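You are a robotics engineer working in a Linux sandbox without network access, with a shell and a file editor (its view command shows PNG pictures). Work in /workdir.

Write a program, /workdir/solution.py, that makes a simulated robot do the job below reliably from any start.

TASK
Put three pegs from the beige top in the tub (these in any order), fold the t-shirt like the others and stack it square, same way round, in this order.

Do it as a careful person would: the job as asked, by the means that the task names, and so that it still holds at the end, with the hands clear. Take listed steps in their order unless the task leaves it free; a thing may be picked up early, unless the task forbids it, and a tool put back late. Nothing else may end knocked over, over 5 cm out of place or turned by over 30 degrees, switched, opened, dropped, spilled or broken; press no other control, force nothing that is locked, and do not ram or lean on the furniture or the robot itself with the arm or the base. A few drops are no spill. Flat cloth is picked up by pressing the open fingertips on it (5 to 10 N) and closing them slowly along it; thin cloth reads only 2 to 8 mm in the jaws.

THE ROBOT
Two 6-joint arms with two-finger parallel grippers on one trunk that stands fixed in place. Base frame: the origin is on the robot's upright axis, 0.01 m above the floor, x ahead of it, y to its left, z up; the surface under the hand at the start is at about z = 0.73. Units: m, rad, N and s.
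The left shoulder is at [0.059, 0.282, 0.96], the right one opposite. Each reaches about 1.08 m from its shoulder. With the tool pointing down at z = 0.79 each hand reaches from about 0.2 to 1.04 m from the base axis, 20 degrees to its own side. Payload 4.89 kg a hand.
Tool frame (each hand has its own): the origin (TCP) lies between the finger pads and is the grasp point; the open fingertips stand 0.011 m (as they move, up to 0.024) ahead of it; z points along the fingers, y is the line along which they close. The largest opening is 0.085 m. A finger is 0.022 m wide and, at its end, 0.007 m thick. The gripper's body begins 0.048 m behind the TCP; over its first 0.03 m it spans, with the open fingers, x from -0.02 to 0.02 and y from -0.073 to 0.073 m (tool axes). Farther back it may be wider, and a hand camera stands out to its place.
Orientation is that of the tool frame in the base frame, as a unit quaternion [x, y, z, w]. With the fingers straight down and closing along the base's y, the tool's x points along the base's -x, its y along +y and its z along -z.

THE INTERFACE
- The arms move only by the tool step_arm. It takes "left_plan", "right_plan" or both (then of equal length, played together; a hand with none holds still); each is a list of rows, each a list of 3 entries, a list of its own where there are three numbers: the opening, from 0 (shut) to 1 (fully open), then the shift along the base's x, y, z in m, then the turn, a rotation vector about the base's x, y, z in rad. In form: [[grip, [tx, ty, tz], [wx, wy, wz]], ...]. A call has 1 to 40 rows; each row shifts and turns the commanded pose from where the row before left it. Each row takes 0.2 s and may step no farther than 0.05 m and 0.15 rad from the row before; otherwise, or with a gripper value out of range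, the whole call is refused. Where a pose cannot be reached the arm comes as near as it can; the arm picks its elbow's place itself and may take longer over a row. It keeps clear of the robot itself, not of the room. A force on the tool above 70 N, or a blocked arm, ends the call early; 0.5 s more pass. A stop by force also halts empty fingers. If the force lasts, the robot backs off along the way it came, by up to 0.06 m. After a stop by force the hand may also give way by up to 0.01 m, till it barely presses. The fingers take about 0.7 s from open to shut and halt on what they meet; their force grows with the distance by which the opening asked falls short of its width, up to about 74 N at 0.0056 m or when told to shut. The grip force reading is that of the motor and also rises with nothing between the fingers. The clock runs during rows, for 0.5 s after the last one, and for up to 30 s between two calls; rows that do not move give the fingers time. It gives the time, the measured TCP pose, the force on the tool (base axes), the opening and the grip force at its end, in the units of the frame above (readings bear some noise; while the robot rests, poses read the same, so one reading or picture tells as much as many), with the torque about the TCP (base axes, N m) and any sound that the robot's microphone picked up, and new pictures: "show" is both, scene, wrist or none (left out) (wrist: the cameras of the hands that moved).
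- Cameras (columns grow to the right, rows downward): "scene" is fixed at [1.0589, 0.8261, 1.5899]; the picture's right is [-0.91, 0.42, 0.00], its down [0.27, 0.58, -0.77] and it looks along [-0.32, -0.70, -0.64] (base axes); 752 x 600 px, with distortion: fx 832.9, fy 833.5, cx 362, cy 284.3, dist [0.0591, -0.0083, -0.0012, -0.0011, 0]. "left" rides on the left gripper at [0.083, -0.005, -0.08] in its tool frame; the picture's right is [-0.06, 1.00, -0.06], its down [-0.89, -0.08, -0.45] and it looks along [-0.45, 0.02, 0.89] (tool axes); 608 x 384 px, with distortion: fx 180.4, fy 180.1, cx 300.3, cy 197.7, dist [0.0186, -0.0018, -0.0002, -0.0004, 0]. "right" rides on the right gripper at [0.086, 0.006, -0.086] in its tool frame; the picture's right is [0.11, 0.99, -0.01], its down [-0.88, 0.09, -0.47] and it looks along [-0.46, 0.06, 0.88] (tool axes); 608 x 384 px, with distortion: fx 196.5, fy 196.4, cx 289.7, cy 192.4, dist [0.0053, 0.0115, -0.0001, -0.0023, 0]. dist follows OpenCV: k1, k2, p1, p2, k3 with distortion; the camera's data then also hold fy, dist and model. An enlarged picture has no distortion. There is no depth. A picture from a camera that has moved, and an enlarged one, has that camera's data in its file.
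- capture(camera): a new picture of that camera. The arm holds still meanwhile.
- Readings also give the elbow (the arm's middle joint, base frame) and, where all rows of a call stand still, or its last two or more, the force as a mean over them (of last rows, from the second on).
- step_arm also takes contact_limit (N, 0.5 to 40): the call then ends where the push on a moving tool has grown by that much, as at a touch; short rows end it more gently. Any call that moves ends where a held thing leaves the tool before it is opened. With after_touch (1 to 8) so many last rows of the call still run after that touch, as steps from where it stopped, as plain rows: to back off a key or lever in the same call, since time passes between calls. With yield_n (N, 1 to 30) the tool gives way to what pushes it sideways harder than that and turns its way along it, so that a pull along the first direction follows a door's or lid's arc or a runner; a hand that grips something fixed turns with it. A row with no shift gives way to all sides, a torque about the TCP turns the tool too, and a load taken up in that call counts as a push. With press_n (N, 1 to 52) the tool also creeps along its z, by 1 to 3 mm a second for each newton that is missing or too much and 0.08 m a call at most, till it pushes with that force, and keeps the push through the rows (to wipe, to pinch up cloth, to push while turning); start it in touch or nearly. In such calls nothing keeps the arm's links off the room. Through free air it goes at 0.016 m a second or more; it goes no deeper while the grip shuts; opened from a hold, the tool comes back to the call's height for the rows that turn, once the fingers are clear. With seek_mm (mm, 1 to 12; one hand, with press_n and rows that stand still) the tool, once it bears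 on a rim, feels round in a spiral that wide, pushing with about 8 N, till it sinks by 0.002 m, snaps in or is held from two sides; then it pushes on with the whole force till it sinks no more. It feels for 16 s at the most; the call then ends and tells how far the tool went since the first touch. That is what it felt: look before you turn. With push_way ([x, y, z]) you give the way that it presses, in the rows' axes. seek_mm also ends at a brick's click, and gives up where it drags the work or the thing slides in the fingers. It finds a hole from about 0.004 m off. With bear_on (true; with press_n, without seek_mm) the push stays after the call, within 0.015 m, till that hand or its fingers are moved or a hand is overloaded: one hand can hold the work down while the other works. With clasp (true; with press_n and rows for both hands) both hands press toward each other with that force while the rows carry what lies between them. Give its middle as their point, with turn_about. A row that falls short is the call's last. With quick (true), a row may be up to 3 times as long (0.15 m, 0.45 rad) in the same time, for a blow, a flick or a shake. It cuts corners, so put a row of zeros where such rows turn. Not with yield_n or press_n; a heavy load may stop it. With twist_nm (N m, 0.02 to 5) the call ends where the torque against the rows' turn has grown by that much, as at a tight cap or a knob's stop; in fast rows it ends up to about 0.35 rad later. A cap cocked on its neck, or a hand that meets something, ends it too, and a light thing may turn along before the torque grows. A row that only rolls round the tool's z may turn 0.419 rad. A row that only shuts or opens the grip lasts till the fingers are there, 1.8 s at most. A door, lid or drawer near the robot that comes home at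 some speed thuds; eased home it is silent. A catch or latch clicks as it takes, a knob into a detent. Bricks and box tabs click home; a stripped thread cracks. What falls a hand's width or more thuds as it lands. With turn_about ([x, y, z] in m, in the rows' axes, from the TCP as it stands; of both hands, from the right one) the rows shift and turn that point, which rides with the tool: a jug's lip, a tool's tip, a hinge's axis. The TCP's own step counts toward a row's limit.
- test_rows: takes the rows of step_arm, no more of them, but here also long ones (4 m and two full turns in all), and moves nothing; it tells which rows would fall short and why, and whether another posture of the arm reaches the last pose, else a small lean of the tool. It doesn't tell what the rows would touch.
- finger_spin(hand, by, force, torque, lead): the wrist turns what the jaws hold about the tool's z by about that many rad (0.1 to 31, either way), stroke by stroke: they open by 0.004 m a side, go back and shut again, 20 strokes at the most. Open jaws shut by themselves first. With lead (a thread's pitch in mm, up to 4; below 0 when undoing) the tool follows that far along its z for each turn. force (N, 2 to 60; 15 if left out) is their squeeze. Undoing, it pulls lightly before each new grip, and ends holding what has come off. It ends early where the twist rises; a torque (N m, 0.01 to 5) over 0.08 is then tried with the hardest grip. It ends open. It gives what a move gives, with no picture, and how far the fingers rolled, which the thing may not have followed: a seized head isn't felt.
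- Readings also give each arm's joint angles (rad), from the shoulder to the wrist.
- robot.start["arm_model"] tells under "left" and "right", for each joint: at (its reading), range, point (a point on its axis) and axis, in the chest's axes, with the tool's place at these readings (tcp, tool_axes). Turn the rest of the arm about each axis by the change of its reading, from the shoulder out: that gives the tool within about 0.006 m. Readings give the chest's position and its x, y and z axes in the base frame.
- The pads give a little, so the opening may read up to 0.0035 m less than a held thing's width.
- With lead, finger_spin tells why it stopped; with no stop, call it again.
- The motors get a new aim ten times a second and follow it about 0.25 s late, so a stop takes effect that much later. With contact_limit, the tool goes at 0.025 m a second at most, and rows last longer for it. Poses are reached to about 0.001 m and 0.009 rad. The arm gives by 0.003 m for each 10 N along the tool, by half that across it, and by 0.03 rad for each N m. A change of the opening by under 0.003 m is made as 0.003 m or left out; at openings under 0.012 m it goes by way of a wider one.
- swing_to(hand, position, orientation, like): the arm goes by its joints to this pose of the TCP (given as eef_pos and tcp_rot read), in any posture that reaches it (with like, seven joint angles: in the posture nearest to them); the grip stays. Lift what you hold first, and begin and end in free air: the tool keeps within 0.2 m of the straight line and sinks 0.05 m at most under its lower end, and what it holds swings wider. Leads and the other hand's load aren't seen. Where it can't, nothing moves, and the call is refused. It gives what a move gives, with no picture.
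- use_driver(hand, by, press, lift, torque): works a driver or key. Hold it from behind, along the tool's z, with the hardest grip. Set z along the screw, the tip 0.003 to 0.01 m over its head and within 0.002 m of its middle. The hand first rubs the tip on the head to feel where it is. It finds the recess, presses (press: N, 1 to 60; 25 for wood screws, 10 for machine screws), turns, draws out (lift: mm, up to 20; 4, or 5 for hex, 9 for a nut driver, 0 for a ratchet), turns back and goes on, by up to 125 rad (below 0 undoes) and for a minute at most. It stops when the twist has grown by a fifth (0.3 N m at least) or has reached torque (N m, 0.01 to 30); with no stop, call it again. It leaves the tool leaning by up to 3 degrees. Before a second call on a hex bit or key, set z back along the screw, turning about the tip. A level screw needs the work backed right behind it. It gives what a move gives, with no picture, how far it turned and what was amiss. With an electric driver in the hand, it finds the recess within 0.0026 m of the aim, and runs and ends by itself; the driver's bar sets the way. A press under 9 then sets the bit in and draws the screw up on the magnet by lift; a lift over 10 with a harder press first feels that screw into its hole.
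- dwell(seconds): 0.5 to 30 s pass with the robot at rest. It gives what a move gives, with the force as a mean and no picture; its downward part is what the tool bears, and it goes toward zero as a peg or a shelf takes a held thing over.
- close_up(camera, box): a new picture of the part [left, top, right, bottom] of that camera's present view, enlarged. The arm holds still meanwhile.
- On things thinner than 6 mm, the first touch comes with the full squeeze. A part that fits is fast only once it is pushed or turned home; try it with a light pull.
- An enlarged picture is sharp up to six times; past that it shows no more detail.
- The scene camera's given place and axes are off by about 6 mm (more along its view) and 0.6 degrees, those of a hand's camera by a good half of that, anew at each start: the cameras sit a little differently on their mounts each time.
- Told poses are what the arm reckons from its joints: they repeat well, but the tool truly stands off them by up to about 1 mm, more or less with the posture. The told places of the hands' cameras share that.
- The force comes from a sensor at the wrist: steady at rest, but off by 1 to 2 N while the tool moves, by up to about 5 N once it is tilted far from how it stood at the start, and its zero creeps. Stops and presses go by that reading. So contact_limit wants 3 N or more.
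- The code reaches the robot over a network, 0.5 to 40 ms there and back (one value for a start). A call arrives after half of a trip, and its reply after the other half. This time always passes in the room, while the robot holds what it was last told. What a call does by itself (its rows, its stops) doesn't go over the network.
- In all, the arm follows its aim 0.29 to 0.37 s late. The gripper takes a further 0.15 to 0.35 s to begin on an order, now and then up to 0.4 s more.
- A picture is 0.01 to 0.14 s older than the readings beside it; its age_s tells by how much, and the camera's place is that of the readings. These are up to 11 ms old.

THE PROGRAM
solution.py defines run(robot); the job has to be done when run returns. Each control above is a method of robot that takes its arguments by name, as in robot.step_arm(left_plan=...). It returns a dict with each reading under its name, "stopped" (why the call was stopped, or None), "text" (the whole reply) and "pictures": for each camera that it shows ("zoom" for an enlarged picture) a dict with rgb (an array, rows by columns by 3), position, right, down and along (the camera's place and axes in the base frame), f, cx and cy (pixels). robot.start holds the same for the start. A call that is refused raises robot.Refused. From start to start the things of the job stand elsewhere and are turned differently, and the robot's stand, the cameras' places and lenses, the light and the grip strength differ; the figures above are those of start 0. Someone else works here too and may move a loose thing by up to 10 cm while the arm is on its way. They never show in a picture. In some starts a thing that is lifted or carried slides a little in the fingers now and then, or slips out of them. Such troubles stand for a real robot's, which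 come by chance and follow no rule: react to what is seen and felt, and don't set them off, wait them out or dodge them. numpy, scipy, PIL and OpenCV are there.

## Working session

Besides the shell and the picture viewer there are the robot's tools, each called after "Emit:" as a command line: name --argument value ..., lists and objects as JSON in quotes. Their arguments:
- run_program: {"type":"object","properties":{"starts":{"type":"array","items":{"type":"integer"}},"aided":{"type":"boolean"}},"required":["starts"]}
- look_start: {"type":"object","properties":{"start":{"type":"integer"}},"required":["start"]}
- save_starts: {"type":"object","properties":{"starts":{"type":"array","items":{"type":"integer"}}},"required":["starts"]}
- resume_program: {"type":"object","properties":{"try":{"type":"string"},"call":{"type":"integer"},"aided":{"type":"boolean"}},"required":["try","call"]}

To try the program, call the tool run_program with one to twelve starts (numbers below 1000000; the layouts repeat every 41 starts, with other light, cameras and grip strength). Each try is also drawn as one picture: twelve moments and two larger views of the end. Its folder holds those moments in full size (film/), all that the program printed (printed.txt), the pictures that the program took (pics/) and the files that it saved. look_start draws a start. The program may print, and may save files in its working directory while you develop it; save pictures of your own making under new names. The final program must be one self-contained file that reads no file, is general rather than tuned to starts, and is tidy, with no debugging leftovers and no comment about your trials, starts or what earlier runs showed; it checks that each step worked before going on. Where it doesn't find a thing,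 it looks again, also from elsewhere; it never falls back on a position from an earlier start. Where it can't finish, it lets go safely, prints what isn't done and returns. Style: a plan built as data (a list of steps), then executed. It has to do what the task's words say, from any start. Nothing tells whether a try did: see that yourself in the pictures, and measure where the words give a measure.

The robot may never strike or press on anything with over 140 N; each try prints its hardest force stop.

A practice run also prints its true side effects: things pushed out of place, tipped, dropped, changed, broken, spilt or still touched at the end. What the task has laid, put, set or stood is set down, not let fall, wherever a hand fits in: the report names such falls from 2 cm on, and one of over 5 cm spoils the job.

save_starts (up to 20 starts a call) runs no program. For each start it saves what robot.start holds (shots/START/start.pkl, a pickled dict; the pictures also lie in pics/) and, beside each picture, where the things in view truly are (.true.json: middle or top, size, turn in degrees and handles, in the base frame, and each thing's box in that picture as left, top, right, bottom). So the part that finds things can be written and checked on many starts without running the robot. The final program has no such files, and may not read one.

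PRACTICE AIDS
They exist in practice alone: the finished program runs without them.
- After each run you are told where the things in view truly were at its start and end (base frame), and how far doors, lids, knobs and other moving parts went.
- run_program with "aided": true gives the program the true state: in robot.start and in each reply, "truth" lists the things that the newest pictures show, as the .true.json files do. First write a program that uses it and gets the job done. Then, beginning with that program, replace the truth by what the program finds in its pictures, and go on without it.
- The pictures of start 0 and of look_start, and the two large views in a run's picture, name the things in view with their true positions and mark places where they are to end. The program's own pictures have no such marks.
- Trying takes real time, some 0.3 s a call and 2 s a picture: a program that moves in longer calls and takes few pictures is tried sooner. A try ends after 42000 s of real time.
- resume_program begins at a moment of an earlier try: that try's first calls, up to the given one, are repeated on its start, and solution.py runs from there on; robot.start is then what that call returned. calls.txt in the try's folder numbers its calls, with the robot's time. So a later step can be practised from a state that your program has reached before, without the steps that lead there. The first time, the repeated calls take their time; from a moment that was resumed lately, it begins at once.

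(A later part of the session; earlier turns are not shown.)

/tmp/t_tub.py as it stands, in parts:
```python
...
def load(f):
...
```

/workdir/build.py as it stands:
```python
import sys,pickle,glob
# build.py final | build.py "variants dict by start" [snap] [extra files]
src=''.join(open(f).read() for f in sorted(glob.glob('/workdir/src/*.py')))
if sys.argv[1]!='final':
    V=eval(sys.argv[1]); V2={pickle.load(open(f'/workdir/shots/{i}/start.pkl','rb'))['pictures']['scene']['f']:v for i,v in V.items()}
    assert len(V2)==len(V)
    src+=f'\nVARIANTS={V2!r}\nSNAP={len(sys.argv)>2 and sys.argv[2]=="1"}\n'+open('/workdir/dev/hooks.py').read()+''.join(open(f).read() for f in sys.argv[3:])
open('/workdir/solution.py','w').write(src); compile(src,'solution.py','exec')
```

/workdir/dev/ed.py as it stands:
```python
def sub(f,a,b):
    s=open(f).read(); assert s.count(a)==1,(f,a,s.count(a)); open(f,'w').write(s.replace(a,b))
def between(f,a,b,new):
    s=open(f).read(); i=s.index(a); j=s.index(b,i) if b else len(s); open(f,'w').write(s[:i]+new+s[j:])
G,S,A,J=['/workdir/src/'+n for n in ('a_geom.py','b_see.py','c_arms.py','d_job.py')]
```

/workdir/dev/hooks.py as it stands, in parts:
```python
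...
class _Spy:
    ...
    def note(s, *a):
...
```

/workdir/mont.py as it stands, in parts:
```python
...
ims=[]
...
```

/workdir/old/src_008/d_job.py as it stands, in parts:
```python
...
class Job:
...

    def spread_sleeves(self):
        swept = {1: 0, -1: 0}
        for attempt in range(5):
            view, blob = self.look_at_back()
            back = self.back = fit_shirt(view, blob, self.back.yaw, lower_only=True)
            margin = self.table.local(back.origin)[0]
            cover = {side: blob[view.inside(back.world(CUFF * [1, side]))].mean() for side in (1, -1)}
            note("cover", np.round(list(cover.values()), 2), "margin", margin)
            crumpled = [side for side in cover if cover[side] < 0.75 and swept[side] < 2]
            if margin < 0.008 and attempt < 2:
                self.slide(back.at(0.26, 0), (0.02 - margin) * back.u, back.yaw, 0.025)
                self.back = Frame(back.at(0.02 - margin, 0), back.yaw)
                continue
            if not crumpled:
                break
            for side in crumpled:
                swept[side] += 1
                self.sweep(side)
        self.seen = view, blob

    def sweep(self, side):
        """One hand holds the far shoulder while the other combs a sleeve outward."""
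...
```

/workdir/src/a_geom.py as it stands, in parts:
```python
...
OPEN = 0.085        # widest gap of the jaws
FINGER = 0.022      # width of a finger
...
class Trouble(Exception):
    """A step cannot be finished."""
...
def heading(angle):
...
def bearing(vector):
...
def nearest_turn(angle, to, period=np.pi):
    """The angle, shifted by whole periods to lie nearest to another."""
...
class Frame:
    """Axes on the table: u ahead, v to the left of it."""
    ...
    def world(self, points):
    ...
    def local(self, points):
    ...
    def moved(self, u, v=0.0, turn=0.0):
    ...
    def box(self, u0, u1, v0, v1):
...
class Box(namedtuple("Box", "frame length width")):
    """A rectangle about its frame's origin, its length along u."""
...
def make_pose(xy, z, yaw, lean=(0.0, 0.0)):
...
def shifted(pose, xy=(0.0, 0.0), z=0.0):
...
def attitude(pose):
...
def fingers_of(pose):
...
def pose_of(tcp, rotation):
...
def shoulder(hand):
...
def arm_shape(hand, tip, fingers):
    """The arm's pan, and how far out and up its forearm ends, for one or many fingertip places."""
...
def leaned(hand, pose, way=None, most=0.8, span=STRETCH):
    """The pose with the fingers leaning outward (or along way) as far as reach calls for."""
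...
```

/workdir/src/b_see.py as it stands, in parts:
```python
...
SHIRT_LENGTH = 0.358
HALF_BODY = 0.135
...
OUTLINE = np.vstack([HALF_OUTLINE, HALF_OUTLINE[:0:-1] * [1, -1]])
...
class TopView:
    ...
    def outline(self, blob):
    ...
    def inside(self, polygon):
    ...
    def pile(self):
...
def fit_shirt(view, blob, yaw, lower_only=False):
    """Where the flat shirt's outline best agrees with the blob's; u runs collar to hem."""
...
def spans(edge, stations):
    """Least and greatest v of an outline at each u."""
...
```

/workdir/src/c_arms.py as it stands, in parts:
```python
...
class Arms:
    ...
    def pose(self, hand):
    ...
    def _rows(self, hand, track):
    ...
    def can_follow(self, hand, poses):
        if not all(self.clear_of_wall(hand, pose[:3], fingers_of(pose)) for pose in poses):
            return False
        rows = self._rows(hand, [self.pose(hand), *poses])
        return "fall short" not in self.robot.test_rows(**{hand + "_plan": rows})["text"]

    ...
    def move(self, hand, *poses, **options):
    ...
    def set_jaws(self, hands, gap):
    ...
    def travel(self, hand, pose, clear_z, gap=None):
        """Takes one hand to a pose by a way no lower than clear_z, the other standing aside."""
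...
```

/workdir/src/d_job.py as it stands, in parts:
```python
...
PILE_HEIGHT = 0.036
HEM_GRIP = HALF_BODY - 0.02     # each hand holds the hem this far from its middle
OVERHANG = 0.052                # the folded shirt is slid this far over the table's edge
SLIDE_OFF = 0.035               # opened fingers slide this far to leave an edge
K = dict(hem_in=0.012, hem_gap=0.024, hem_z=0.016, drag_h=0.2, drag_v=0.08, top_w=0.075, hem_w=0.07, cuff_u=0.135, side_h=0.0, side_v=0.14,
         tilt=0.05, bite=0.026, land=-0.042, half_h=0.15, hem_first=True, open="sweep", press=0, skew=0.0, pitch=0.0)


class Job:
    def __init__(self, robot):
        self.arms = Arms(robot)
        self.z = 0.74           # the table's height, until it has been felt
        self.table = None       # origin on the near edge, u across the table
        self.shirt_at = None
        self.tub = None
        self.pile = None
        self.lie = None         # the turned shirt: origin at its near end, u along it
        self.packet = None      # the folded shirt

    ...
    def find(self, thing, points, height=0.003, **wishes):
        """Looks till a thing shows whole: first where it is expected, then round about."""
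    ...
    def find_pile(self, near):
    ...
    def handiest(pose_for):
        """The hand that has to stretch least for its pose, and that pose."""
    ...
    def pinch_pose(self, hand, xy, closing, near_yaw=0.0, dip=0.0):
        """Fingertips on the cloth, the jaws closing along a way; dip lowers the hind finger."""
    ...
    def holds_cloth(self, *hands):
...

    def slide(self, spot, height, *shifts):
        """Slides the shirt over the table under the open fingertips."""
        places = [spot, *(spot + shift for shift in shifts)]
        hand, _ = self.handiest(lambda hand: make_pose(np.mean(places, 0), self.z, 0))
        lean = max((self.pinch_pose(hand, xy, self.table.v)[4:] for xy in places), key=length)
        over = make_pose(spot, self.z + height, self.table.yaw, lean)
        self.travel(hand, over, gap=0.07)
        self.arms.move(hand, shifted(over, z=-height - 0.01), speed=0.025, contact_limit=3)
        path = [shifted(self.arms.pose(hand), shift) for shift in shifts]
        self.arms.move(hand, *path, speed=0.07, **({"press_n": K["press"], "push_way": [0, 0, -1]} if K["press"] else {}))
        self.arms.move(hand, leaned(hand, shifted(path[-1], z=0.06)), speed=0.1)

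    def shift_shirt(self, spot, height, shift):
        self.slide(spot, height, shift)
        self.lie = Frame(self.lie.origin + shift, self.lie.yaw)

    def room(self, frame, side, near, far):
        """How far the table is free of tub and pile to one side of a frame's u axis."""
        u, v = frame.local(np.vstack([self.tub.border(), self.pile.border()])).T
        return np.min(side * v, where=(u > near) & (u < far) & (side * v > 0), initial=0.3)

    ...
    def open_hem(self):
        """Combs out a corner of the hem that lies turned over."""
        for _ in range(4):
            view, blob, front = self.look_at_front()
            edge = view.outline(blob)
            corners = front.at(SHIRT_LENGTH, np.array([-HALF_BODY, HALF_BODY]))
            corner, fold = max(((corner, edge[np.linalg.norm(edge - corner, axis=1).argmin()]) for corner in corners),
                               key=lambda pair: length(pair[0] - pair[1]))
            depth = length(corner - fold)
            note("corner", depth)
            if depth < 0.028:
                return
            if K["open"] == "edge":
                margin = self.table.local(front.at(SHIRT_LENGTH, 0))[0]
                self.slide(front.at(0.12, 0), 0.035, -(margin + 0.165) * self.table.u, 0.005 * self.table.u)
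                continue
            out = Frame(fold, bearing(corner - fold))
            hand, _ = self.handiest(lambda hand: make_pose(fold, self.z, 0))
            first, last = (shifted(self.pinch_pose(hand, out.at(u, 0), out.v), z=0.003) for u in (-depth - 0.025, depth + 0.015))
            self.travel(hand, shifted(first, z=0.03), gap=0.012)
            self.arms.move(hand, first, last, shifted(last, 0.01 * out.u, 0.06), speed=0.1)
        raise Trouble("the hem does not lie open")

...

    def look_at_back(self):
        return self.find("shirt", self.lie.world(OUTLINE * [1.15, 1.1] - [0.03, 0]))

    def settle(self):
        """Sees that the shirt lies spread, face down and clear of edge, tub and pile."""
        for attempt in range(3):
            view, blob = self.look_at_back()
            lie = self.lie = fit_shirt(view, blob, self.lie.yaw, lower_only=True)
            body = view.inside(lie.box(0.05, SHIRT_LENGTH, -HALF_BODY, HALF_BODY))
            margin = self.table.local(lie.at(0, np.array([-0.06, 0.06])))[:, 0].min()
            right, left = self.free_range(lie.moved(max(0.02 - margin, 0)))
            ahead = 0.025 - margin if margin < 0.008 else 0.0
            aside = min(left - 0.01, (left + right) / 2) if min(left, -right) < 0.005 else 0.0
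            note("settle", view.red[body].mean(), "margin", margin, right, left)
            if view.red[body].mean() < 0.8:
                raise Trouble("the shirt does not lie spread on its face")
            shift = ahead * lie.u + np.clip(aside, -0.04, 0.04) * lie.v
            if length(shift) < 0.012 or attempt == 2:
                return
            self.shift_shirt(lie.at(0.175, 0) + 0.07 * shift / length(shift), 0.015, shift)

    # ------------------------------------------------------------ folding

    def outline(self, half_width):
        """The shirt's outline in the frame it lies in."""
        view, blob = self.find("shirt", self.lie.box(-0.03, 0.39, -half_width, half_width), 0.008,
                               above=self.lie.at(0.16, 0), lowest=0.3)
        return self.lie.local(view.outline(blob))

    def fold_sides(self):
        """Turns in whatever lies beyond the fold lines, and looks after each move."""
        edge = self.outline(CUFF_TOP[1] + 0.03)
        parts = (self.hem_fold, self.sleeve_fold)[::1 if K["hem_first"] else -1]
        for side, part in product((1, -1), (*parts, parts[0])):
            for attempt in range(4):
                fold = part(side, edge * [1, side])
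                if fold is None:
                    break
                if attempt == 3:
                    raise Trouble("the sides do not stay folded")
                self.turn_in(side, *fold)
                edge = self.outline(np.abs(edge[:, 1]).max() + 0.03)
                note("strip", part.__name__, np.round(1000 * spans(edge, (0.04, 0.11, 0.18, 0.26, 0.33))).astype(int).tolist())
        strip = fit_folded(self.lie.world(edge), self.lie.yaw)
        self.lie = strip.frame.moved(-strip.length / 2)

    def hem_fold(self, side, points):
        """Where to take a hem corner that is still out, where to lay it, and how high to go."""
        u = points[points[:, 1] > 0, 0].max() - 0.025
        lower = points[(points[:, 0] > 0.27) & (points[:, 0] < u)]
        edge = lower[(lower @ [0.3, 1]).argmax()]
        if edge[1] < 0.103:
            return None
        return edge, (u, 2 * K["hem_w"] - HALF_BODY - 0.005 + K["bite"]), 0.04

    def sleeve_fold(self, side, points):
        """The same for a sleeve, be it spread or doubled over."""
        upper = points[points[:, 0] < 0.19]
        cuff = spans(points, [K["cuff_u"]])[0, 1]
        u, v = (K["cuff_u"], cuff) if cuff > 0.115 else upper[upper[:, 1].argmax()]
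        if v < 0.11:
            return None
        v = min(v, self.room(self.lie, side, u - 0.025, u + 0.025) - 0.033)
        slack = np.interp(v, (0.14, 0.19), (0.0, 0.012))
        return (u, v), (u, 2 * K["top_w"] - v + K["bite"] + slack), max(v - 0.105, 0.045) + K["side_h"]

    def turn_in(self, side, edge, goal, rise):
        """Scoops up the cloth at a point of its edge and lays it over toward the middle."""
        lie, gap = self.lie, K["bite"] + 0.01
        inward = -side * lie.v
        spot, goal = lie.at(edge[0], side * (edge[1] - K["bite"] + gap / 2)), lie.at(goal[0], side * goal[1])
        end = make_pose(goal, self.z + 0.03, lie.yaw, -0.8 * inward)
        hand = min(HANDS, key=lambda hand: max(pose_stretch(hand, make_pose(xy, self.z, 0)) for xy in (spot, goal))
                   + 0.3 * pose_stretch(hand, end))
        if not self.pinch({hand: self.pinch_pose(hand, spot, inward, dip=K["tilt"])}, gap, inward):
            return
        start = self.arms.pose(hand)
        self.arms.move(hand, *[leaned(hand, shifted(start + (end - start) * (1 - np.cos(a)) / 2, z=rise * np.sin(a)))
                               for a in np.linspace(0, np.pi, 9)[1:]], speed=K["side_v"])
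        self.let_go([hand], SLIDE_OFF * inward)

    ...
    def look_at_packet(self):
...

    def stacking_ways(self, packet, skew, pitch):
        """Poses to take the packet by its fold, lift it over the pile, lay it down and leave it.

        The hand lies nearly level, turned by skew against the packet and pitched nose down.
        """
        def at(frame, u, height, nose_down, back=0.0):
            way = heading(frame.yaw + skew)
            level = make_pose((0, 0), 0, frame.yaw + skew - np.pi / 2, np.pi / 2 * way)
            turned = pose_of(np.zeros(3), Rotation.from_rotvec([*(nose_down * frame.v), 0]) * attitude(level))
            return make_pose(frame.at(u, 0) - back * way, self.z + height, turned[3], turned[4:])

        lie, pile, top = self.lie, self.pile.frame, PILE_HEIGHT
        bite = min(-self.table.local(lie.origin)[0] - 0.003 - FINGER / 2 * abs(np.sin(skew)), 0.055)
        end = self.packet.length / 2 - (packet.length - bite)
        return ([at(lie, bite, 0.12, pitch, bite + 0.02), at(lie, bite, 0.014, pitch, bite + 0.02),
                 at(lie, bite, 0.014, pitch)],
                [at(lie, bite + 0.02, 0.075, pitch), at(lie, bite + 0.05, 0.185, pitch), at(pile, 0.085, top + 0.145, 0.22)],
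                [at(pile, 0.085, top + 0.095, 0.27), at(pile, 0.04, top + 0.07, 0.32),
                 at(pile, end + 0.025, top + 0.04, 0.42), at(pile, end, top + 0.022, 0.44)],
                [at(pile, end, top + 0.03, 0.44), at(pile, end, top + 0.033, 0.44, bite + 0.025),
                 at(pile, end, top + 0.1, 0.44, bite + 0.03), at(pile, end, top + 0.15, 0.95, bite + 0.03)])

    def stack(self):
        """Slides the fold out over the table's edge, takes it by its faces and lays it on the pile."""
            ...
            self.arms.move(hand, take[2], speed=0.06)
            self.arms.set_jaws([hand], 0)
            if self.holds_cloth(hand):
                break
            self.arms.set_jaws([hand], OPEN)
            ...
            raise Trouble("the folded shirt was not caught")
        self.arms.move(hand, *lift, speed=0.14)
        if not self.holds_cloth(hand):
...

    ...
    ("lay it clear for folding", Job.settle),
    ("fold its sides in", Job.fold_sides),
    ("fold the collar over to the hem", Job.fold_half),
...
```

View /workdir/pics/m0.png

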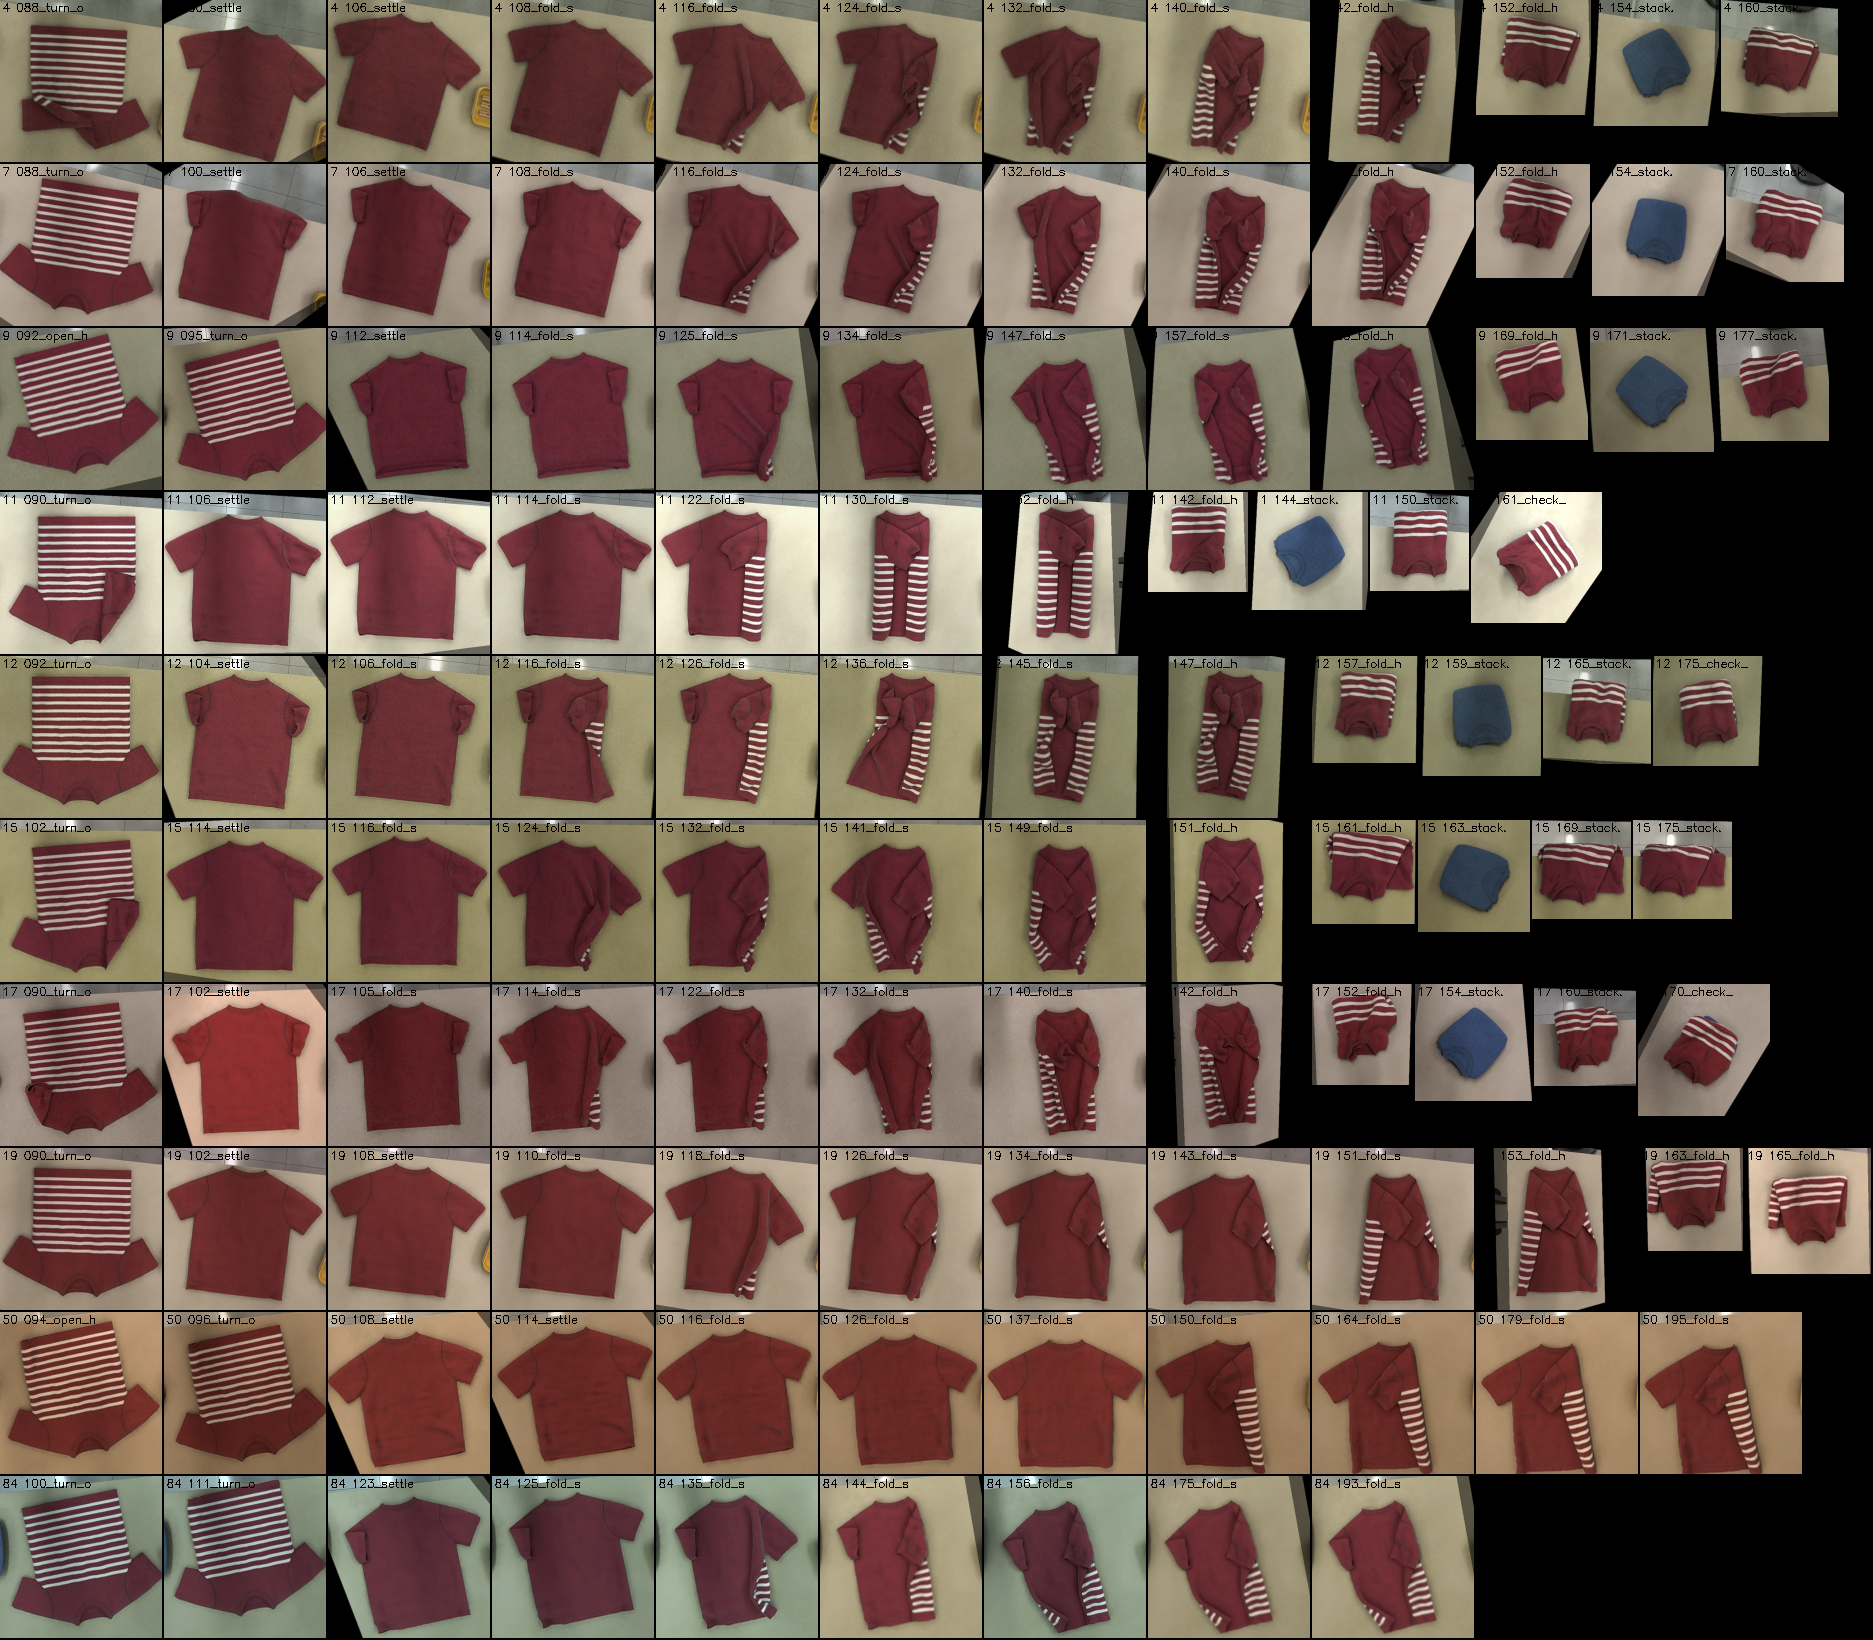

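```bash
cd /workdir && rm -f pics/m0.png; python3 mont.py pics/m0.png 5 0.85 $(for f in $(ls runs/011_start12/v*fold_sides.jpg) ; do echo $f@110,110,560,560; done) $(for s in 7 9 17 84 11; do echo $(ls runs/011_start$s/v*fold_sides.jpg | head -1)@110,110,600,400; done); cat > /tmp/w.py <<'E'
import sys,pickle,glob,json
exec(''.join(open(f).read() for f in sorted(glob.glob('/workdir/src/*.py'))))
for s in (9,15,4):
    d=pickle.load(open(sorted(glob.glob(f'runs/011_start{s}/v*stack.pkl'))[1],'rb')); T=Frame(*d['table'])
    j=Job.__new__(Job); j.table=T; j.z=d['z0']; j.pile=Box(Frame(*d['pile']),.17,.15); j.lie=T.moved(-.045,0); j.packet=Box(j.lie,.18,.15)
    fence={9:-.622,15:-.572,4:-.586}[s]
    print(s,'pile',T.local(j.pile.frame.origin).round(3),round(j.pile.frame.yaw-T.yaw,2),'rsh',T.local([.06,-.42]).round(2))
    for sk in (0,-.3,-.6,-.9):
        P=sum(j.stacking_ways(j.packet,sk,.12),[])
        out=[]
        for p in P[5:]:
            pan,o,up=arm_shape('right',p[:3],fingers_of(p)); out.append(T.local(shoulder('right')[:2]+max(o,.425)*heading(pan))[1]-fence)
        print('  ',sk,np.round(out,3))
E
python3 /tmp/w.py; python3 - <<'E'
import glob,json,numpy as np
for s in range(20):
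  for f in glob.glob(f'/workdir/shots/{s}/pics/*.true.json'):
    T=json.load(open(f)); T=T['things'] if isinstance(T,dict) else T
    x=[t for t in T if t['name'].startswith('folded blue')]
    if x:
        c=np.array(x[0]['corners']); e=c[0]-c[1]+c[3]-c[2]; print(s,x[0]['centre'][:2],round(np.degrees(np.arctan2(e[1],e[0]))),end='; '); break
E
```

```text
9 pile [ 0.163 -0.348] 0.72 rsh [-0.63 -0.3 ]
   0 [0.059 0.064 0.049 0.033 0.025 0.025 0.002 0.    0.036]
   -0.3 [0.112 0.116 0.097 0.075 0.067 0.067 0.057 0.057 0.1  ]
   -0.6 [0.178 0.181 0.158 0.129 0.118 0.118 0.106 0.103 0.158]
   -0.9 [0.25  0.252 0.226 0.189 0.176 0.176 0.18  0.179 0.221]
15 pile [ 0.237 -0.336] 1.18 rsh [-0.57 -0.27]
   0 [-0.     0.003 -0.029 -0.069 -0.086 -0.086 -0.139 -0.143 -0.071]
   -0.3 [ 0.027  0.032  0.007 -0.027 -0.042 -0.042 -0.075 -0.078 -0.022]
   -0.6 [ 0.065  0.07   0.042  0.005 -0.01  -0.01  -0.024 -0.025  0.027]
   -0.9 [0.125 0.127 0.095 0.048 0.032 0.032 0.026 0.026 0.073]
4 pile [ 0.121 -0.333] 0.65 rsh [-0.52 -0.24]
   0 [ 0.076  0.081  0.076  0.045  0.031  0.031 -0.006 -0.008  0.039]
   -0.3 [ 0.121  0.126  0.099  0.057  0.041  0.041 -0.001 -0.004  0.055]
   -0.6 [0.178 0.18  0.146 0.093 0.073 0.073 0.031 0.027 0.097]
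   -0.9 [0.247 0.249 0.216 0.158 0.134 0.134 0.113 0.111 0.174]
0 [0.847, -0.453] 60; 1 [0.857, -0.198] 93; 2 [0.807, -0.353] 79; 3 [0.827, -0.432] 86; 4 [0.683, -0.616] 24; 5 [0.746, -0.5] 47; 6 [0.88, -0.487] 40; 7 [0.71, -0.661] -14; 10 [0.769, -0.393] 74; 11 [0.84, -0.575] 25; 12 [0.813, -0.547] 4; 13 [0.707, -0.494] 75; 15 [0.867, -0.493] 63; 17 [0.899, -0.452] 40; 
```

View /workdir/pics/m0.png

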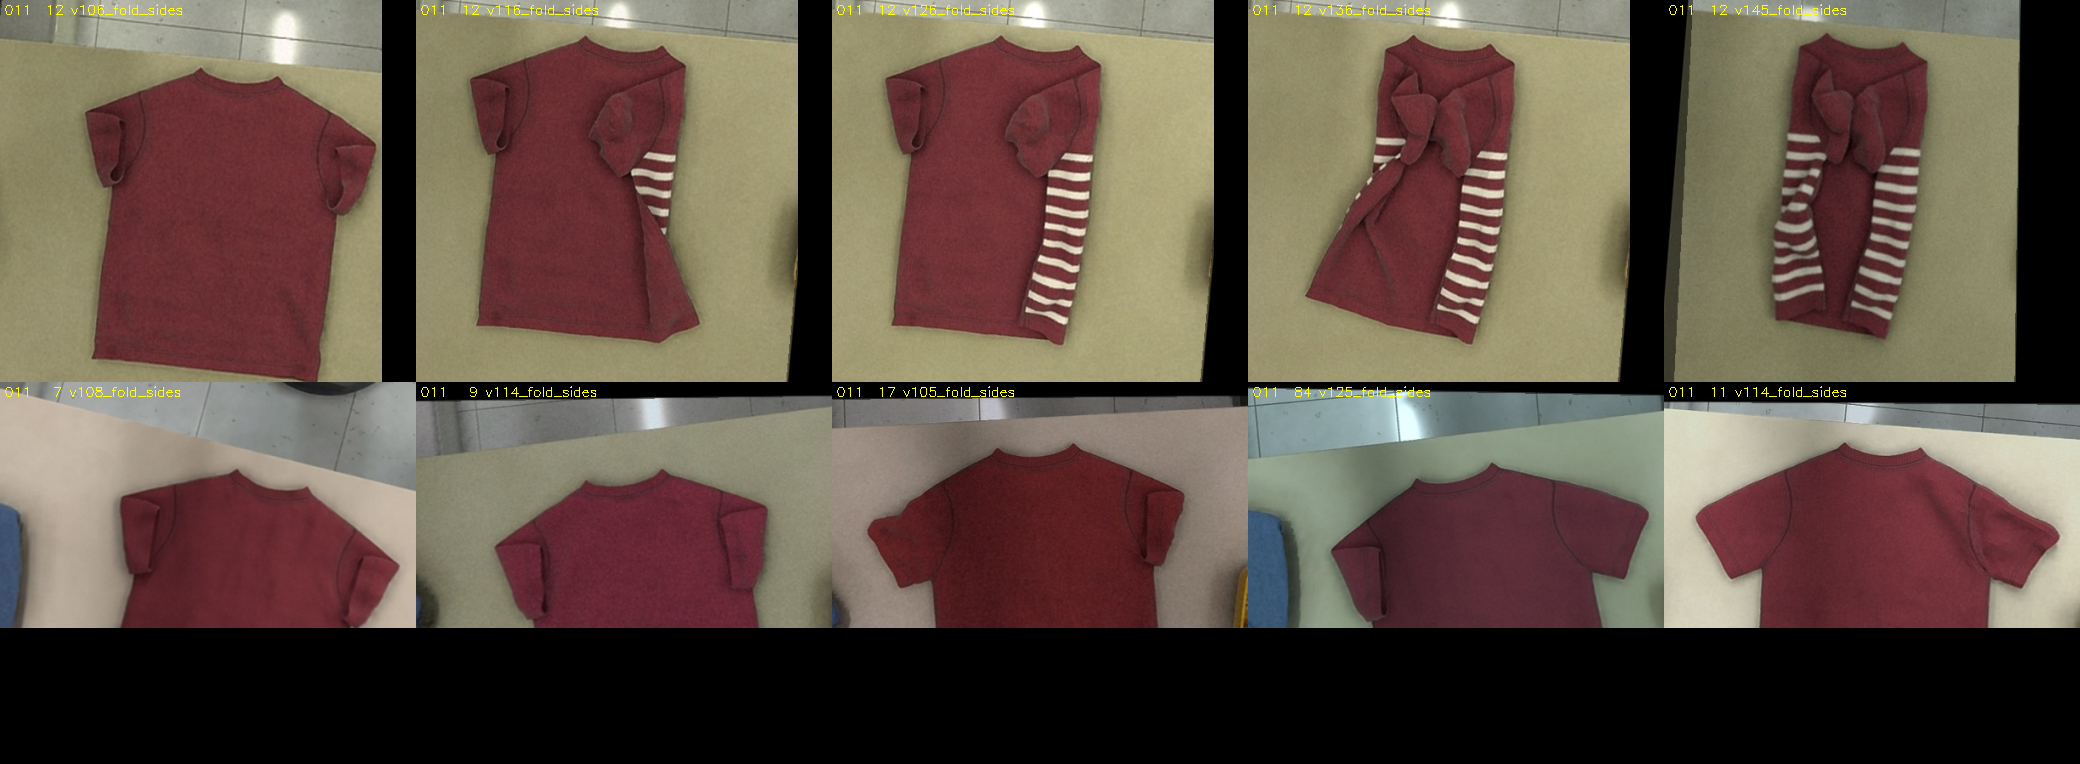

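```bash
cd /workdir && python3 - <<'E'
exec(open('dev/ed.py').read())
between(J,'K = dict(','\n\nclass Job','''K = dict(hem_in=0.012, hem_gap=0.024, hem_z=0.016, drag_h=0.2, drag_v=0.08, top_w=0.075, hem_w=0.07, cuff_u=0.135, side_h=0.0, side_v=0.14,
         tilt=0.05, land=-0.046, half_h=0.15, skew=0.0, pitch=0.0, nose=0.0, probe=True, comb_h=0.003)
''')
sub(J,'OVERHANG = 0.052','OVERHANG = 0.046')
sub(A,'self._rows(hand, [self.pose(hand), *poses])','self._rows(hand, [*np.linspace(self.pose(hand), poses[0], 6), *poses[1:]])')
between(J,'    def slide(self','    def room(','''    def slide(self, spot, height, shift):
        """Slides the shirt over the table under the open fingertips."""
        hand, _ = self.handiest(lambda hand: make_pose(spot + shift / 2, self.z, 0))
        lean = max((self.pinch_pose(hand, xy, self.lie.v)[4:] for xy in (spot, spot + shift)), key=length)
        over = make_pose(spot, self.z + height, self.lie.yaw, lean)
        self.travel(hand, over, gap=0.07)
        self.arms.move(hand, shifted(over, z=-height - 0.01), speed=0.025, contact_limit=3)
        end = shifted(self.arms.pose(hand), shift)
        self.arms.move(hand, end, leaned(hand, shifted(end, z=0.06)), speed=0.07)
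        self.lie = Frame(self.lie.origin + shift, self.lie.yaw)

    def comb(self, start, end):
        """Draws the fingertips along just above flat cloth, which rolls open a flap lying on it."""
        way = Frame(start, bearing(end - start))
        hand, _ = self.handiest(lambda hand: make_pose((start + end) / 2, self.z, 0))
        first, last = (shifted(self.pinch_pose(hand, xy, way.v), z=K["comb_h"]) for xy in (start, end))
        self.travel(hand, shifted(first, z=0.03), gap=0.012)
        self.arms.move(hand, first, last, leaned(hand, shifted(last, z=0.06)), speed=0.1)

''')
between(J,'            if K["open"] == "edge":','        raise Trouble("the hem does not lie open")','''            out = (corner - fold) / depth
            self.comb(fold - (depth + 0.025) * out, corner + 0.015 * out)
''')
s=open(J).read().replace('self.shift_shirt(','self.slide('); open(J,'w').write(s)
sub(J,'''    # ------------------------------------------------------------ folding
''','''    def spread_sleeves(self):
        """Combs open the cuffs that have flopped over; one that lies underneath is left as it is."""
        edge = self.look_at_back()
        for side in (1, -1):
            for reach in (0.145, 0.21, 0.21)[0 if K["probe"] else 1:]:
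                cuff = spans(edge * [1, side], [0.11, K["cuff_u"]])[:, 1]
                note("cuff", side, cuff)
                if cuff.min() > 0.176:
                    break
                lie = self.lie
                reach = min(reach, self.room(lie, side, 0.08, 0.15) - 0.02)
                self.comb(lie.at(0.108, side * 0.1), lie.at(0.115, side * reach))
                edge = self.look_at_back()
                dragged = side * lie.local(self.lie.at(0.11, 0))[1]
                note("dragged", dragged)
                if dragged > 0.015:
                    edge = self.settle()
                    break

    # ------------------------------------------------------------ folding
''')
between(J,'    def look_at_back(self):','            margin = self.table.local(lie.at(0, np','''    def look_at_back(self):
        """Finds how the turned shirt lies and gives its outline."""
        view, blob = self.find("shirt", self.lie.world(OUTLINE * [1.15, 1.1] - [0.03, 0]))
        self.lie = fit_shirt(view, blob, self.lie.yaw, lower_only=True)
        if view.red[view.inside(self.lie.box(0.08, SHIRT_LENGTH, -HALF_BODY, HALF_BODY))].mean() < 0.8:
            raise Trouble("the shirt does not lie spread on its face")
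        return self.lie.local(view.outline(blob))

    def settle(self):
        """Slides the shirt till it lies clear of the table's edge, the tub and the pile."""
        for attempt in range(3):
            edge = self.look_at_back()
            lie = self.lie
''')
between(J,'            note("settle", view.red','            shift = ahead','''            note("settle margin", margin, right, left)
''')
sub(J,'''or attempt == 2:
                return
''','''or attempt == 2:
                return edge
''')
sub(J,'''        parts = (self.hem_fold, self.sleeve_fold)[::1 if K["hem_first"] else -1]
        for side, part in product((1, -1), (*parts, parts[0])):
            for attempt in range(4):''','''        for side, part in product((1, -1), (self.sleeve_fold, self.hem_fold)):
            for attempt in range(4):''')
sub(J,'''return edge, (u, 2 * K["hem_w"] - HALF_BODY - 0.005 + K["bite"]), 0.04''','''return edge, 0.024, (u, 2 * K["hem_w"] - HALF_BODY + 0.02), 0.04''')
sub(J,'''        return (u, v), (u, 2 * K["top_w"] - v + K["bite"] + slack), max(v - 0.105, 0.045) + K["side_h"]''','''        bite = np.clip(v - HALF_BODY, 0.014, 0.026)
        return (u, v), bite, (u, 2 * K["top_w"] - v + bite + slack), max(v - bite - 0.078, 0.045) + K["side_h"]''')
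sub(J,'def turn_in(self, side, edge, goal, rise):','def turn_in(self, side, edge, bite, goal, rise):')
s=open(J).read().replace('K["bite"]','bite'); open(J,'w').write(s)
between(J,'    def stacking_ways(','        self.arms.move(hand, *lift','''    def stacking_ways(self, overhang, skew, pitch, steep):
        """Poses to take the packet by its fold, lift it over the pile, lay it down and leave it.

        The hand is turned by skew against the packet.  It points below the level by pitch
        as it takes hold and by steep as it lets go.
        """
        def at(frame, u, height, nose_down, back=0.0):
            level = make_pose((0, 0), 0, frame.yaw + skew - np.pi / 2, np.pi / 2 * heading(frame.yaw + skew))
            turned = pose_of(np.zeros(3), Rotation.from_rotvec([*(nose_down * frame.v), 0]) * attitude(level))
            place = frame.at(u, 0) - back * heading(frame.yaw + skew * np.cos(nose_down))
            return make_pose(place, self.z + height, nearest_turn(turned[3], level[3], 2 * np.pi), turned[4:])

        lie, pile, top = self.lie, self.pile.frame, PILE_HEIGHT
        bite = min(overhang - 0.003 - FINGER / 2 * abs(np.sin(skew)), 0.055)
        end = bite - self.packet.length / 2
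        return ([at(lie, bite, 0.12, pitch, bite + 0.02), at(lie, bite, 0.014, pitch, bite + 0.02),
                 at(lie, bite, 0.014, pitch)],
                [at(lie, bite + 0.02, 0.075, pitch), at(lie, bite + 0.05, 0.185, pitch),
                 at(pile, 0.085, top + 0.15, steep - 0.22)],
                [at(pile, 0.085, top + 0.095, steep - 0.17), at(pile, 0.04, top + 0.07, steep - 0.12),
                 at(pile, end + 0.025, top + 0.04, steep), at(pile, end, top + 0.022, steep)],
                [at(pile, end, top + 0.03, steep), at(pile, end, top + 0.033, steep, bite + 0.022),
                 at(pile, end, top + 0.1, steep, bite + 0.022), at(pile, end, top + 0.15, max(steep, 1.2), bite)])

    def stack(self):
        """Slides the fold out over the table's edge, takes it by its faces and lays it on the pile."""
        hand = "right"
        self.find_pile(self.pile.frame.origin)
        self.slide(self.lie.at(0.08, 0), 0.045, -(self.table.local(self.lie.origin)[0] + OVERHANG) * self.lie.u)
        choices = sorted(product(np.arange(-3, 3) * 0.15, (0.12, 0.27, 0.42), (0.44, 0.8, 1.15, 1.5, 1.8)),
                         key=lambda choice: np.abs(np.array(choice) - [K["skew"], K["pitch"], K["nose"]]) @ [1, 1.1, 0.7])
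        for _ in range(3):
            seen = self.look_at_packet()
            self.lie = seen.frame.moved(seen.length / 2 - max(seen.length, self.packet.length - 0.006))
            overhang = -self.table.local(self.lie.origin)[0]
            if overhang < 0.025:
                self.slide(self.lie.at(0.08, 0), 0.045, (overhang - OVERHANG) * self.lie.u)
                continue
            for choice in choices:
                take, lift, lay, leave = self.stacking_ways(overhang, *choice)
                if self.arms.can_follow(hand, take + lift + lay + leave):
                    break
            else:
                raise Trouble("the arm cannot bring the shirt to the pile")
            note("choice", choice, overhang)
            self.arms.move(hand, *take[:2], gap=OPEN)
            self.arms.move(hand, take[2], speed=0.06)
            self.arms.set_jaws([hand], 0)
            if self.holds_cloth(hand):
                break
            self.arms.set_jaws([hand], OPEN)
            self.arms.move(hand, take[1], take[0])
        else:
            raise Trouble("the folded shirt was not caught")
''')
sub(J,'''    ("fold its sides in"''','''    ("spread its sleeves", Job.spread_sleeves),
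    ("fold its sides in"''')
E
python3 build.py "{9:dict(probe=False),13:dict(),7:dict(nose=1.5),12:dict(nose=1.15),4:dict(),19:dict(skew=-.45),2:dict(probe=False,pitch=.42),14:dict(),15:dict(),8:dict()}"
```

```text
(no output)
```

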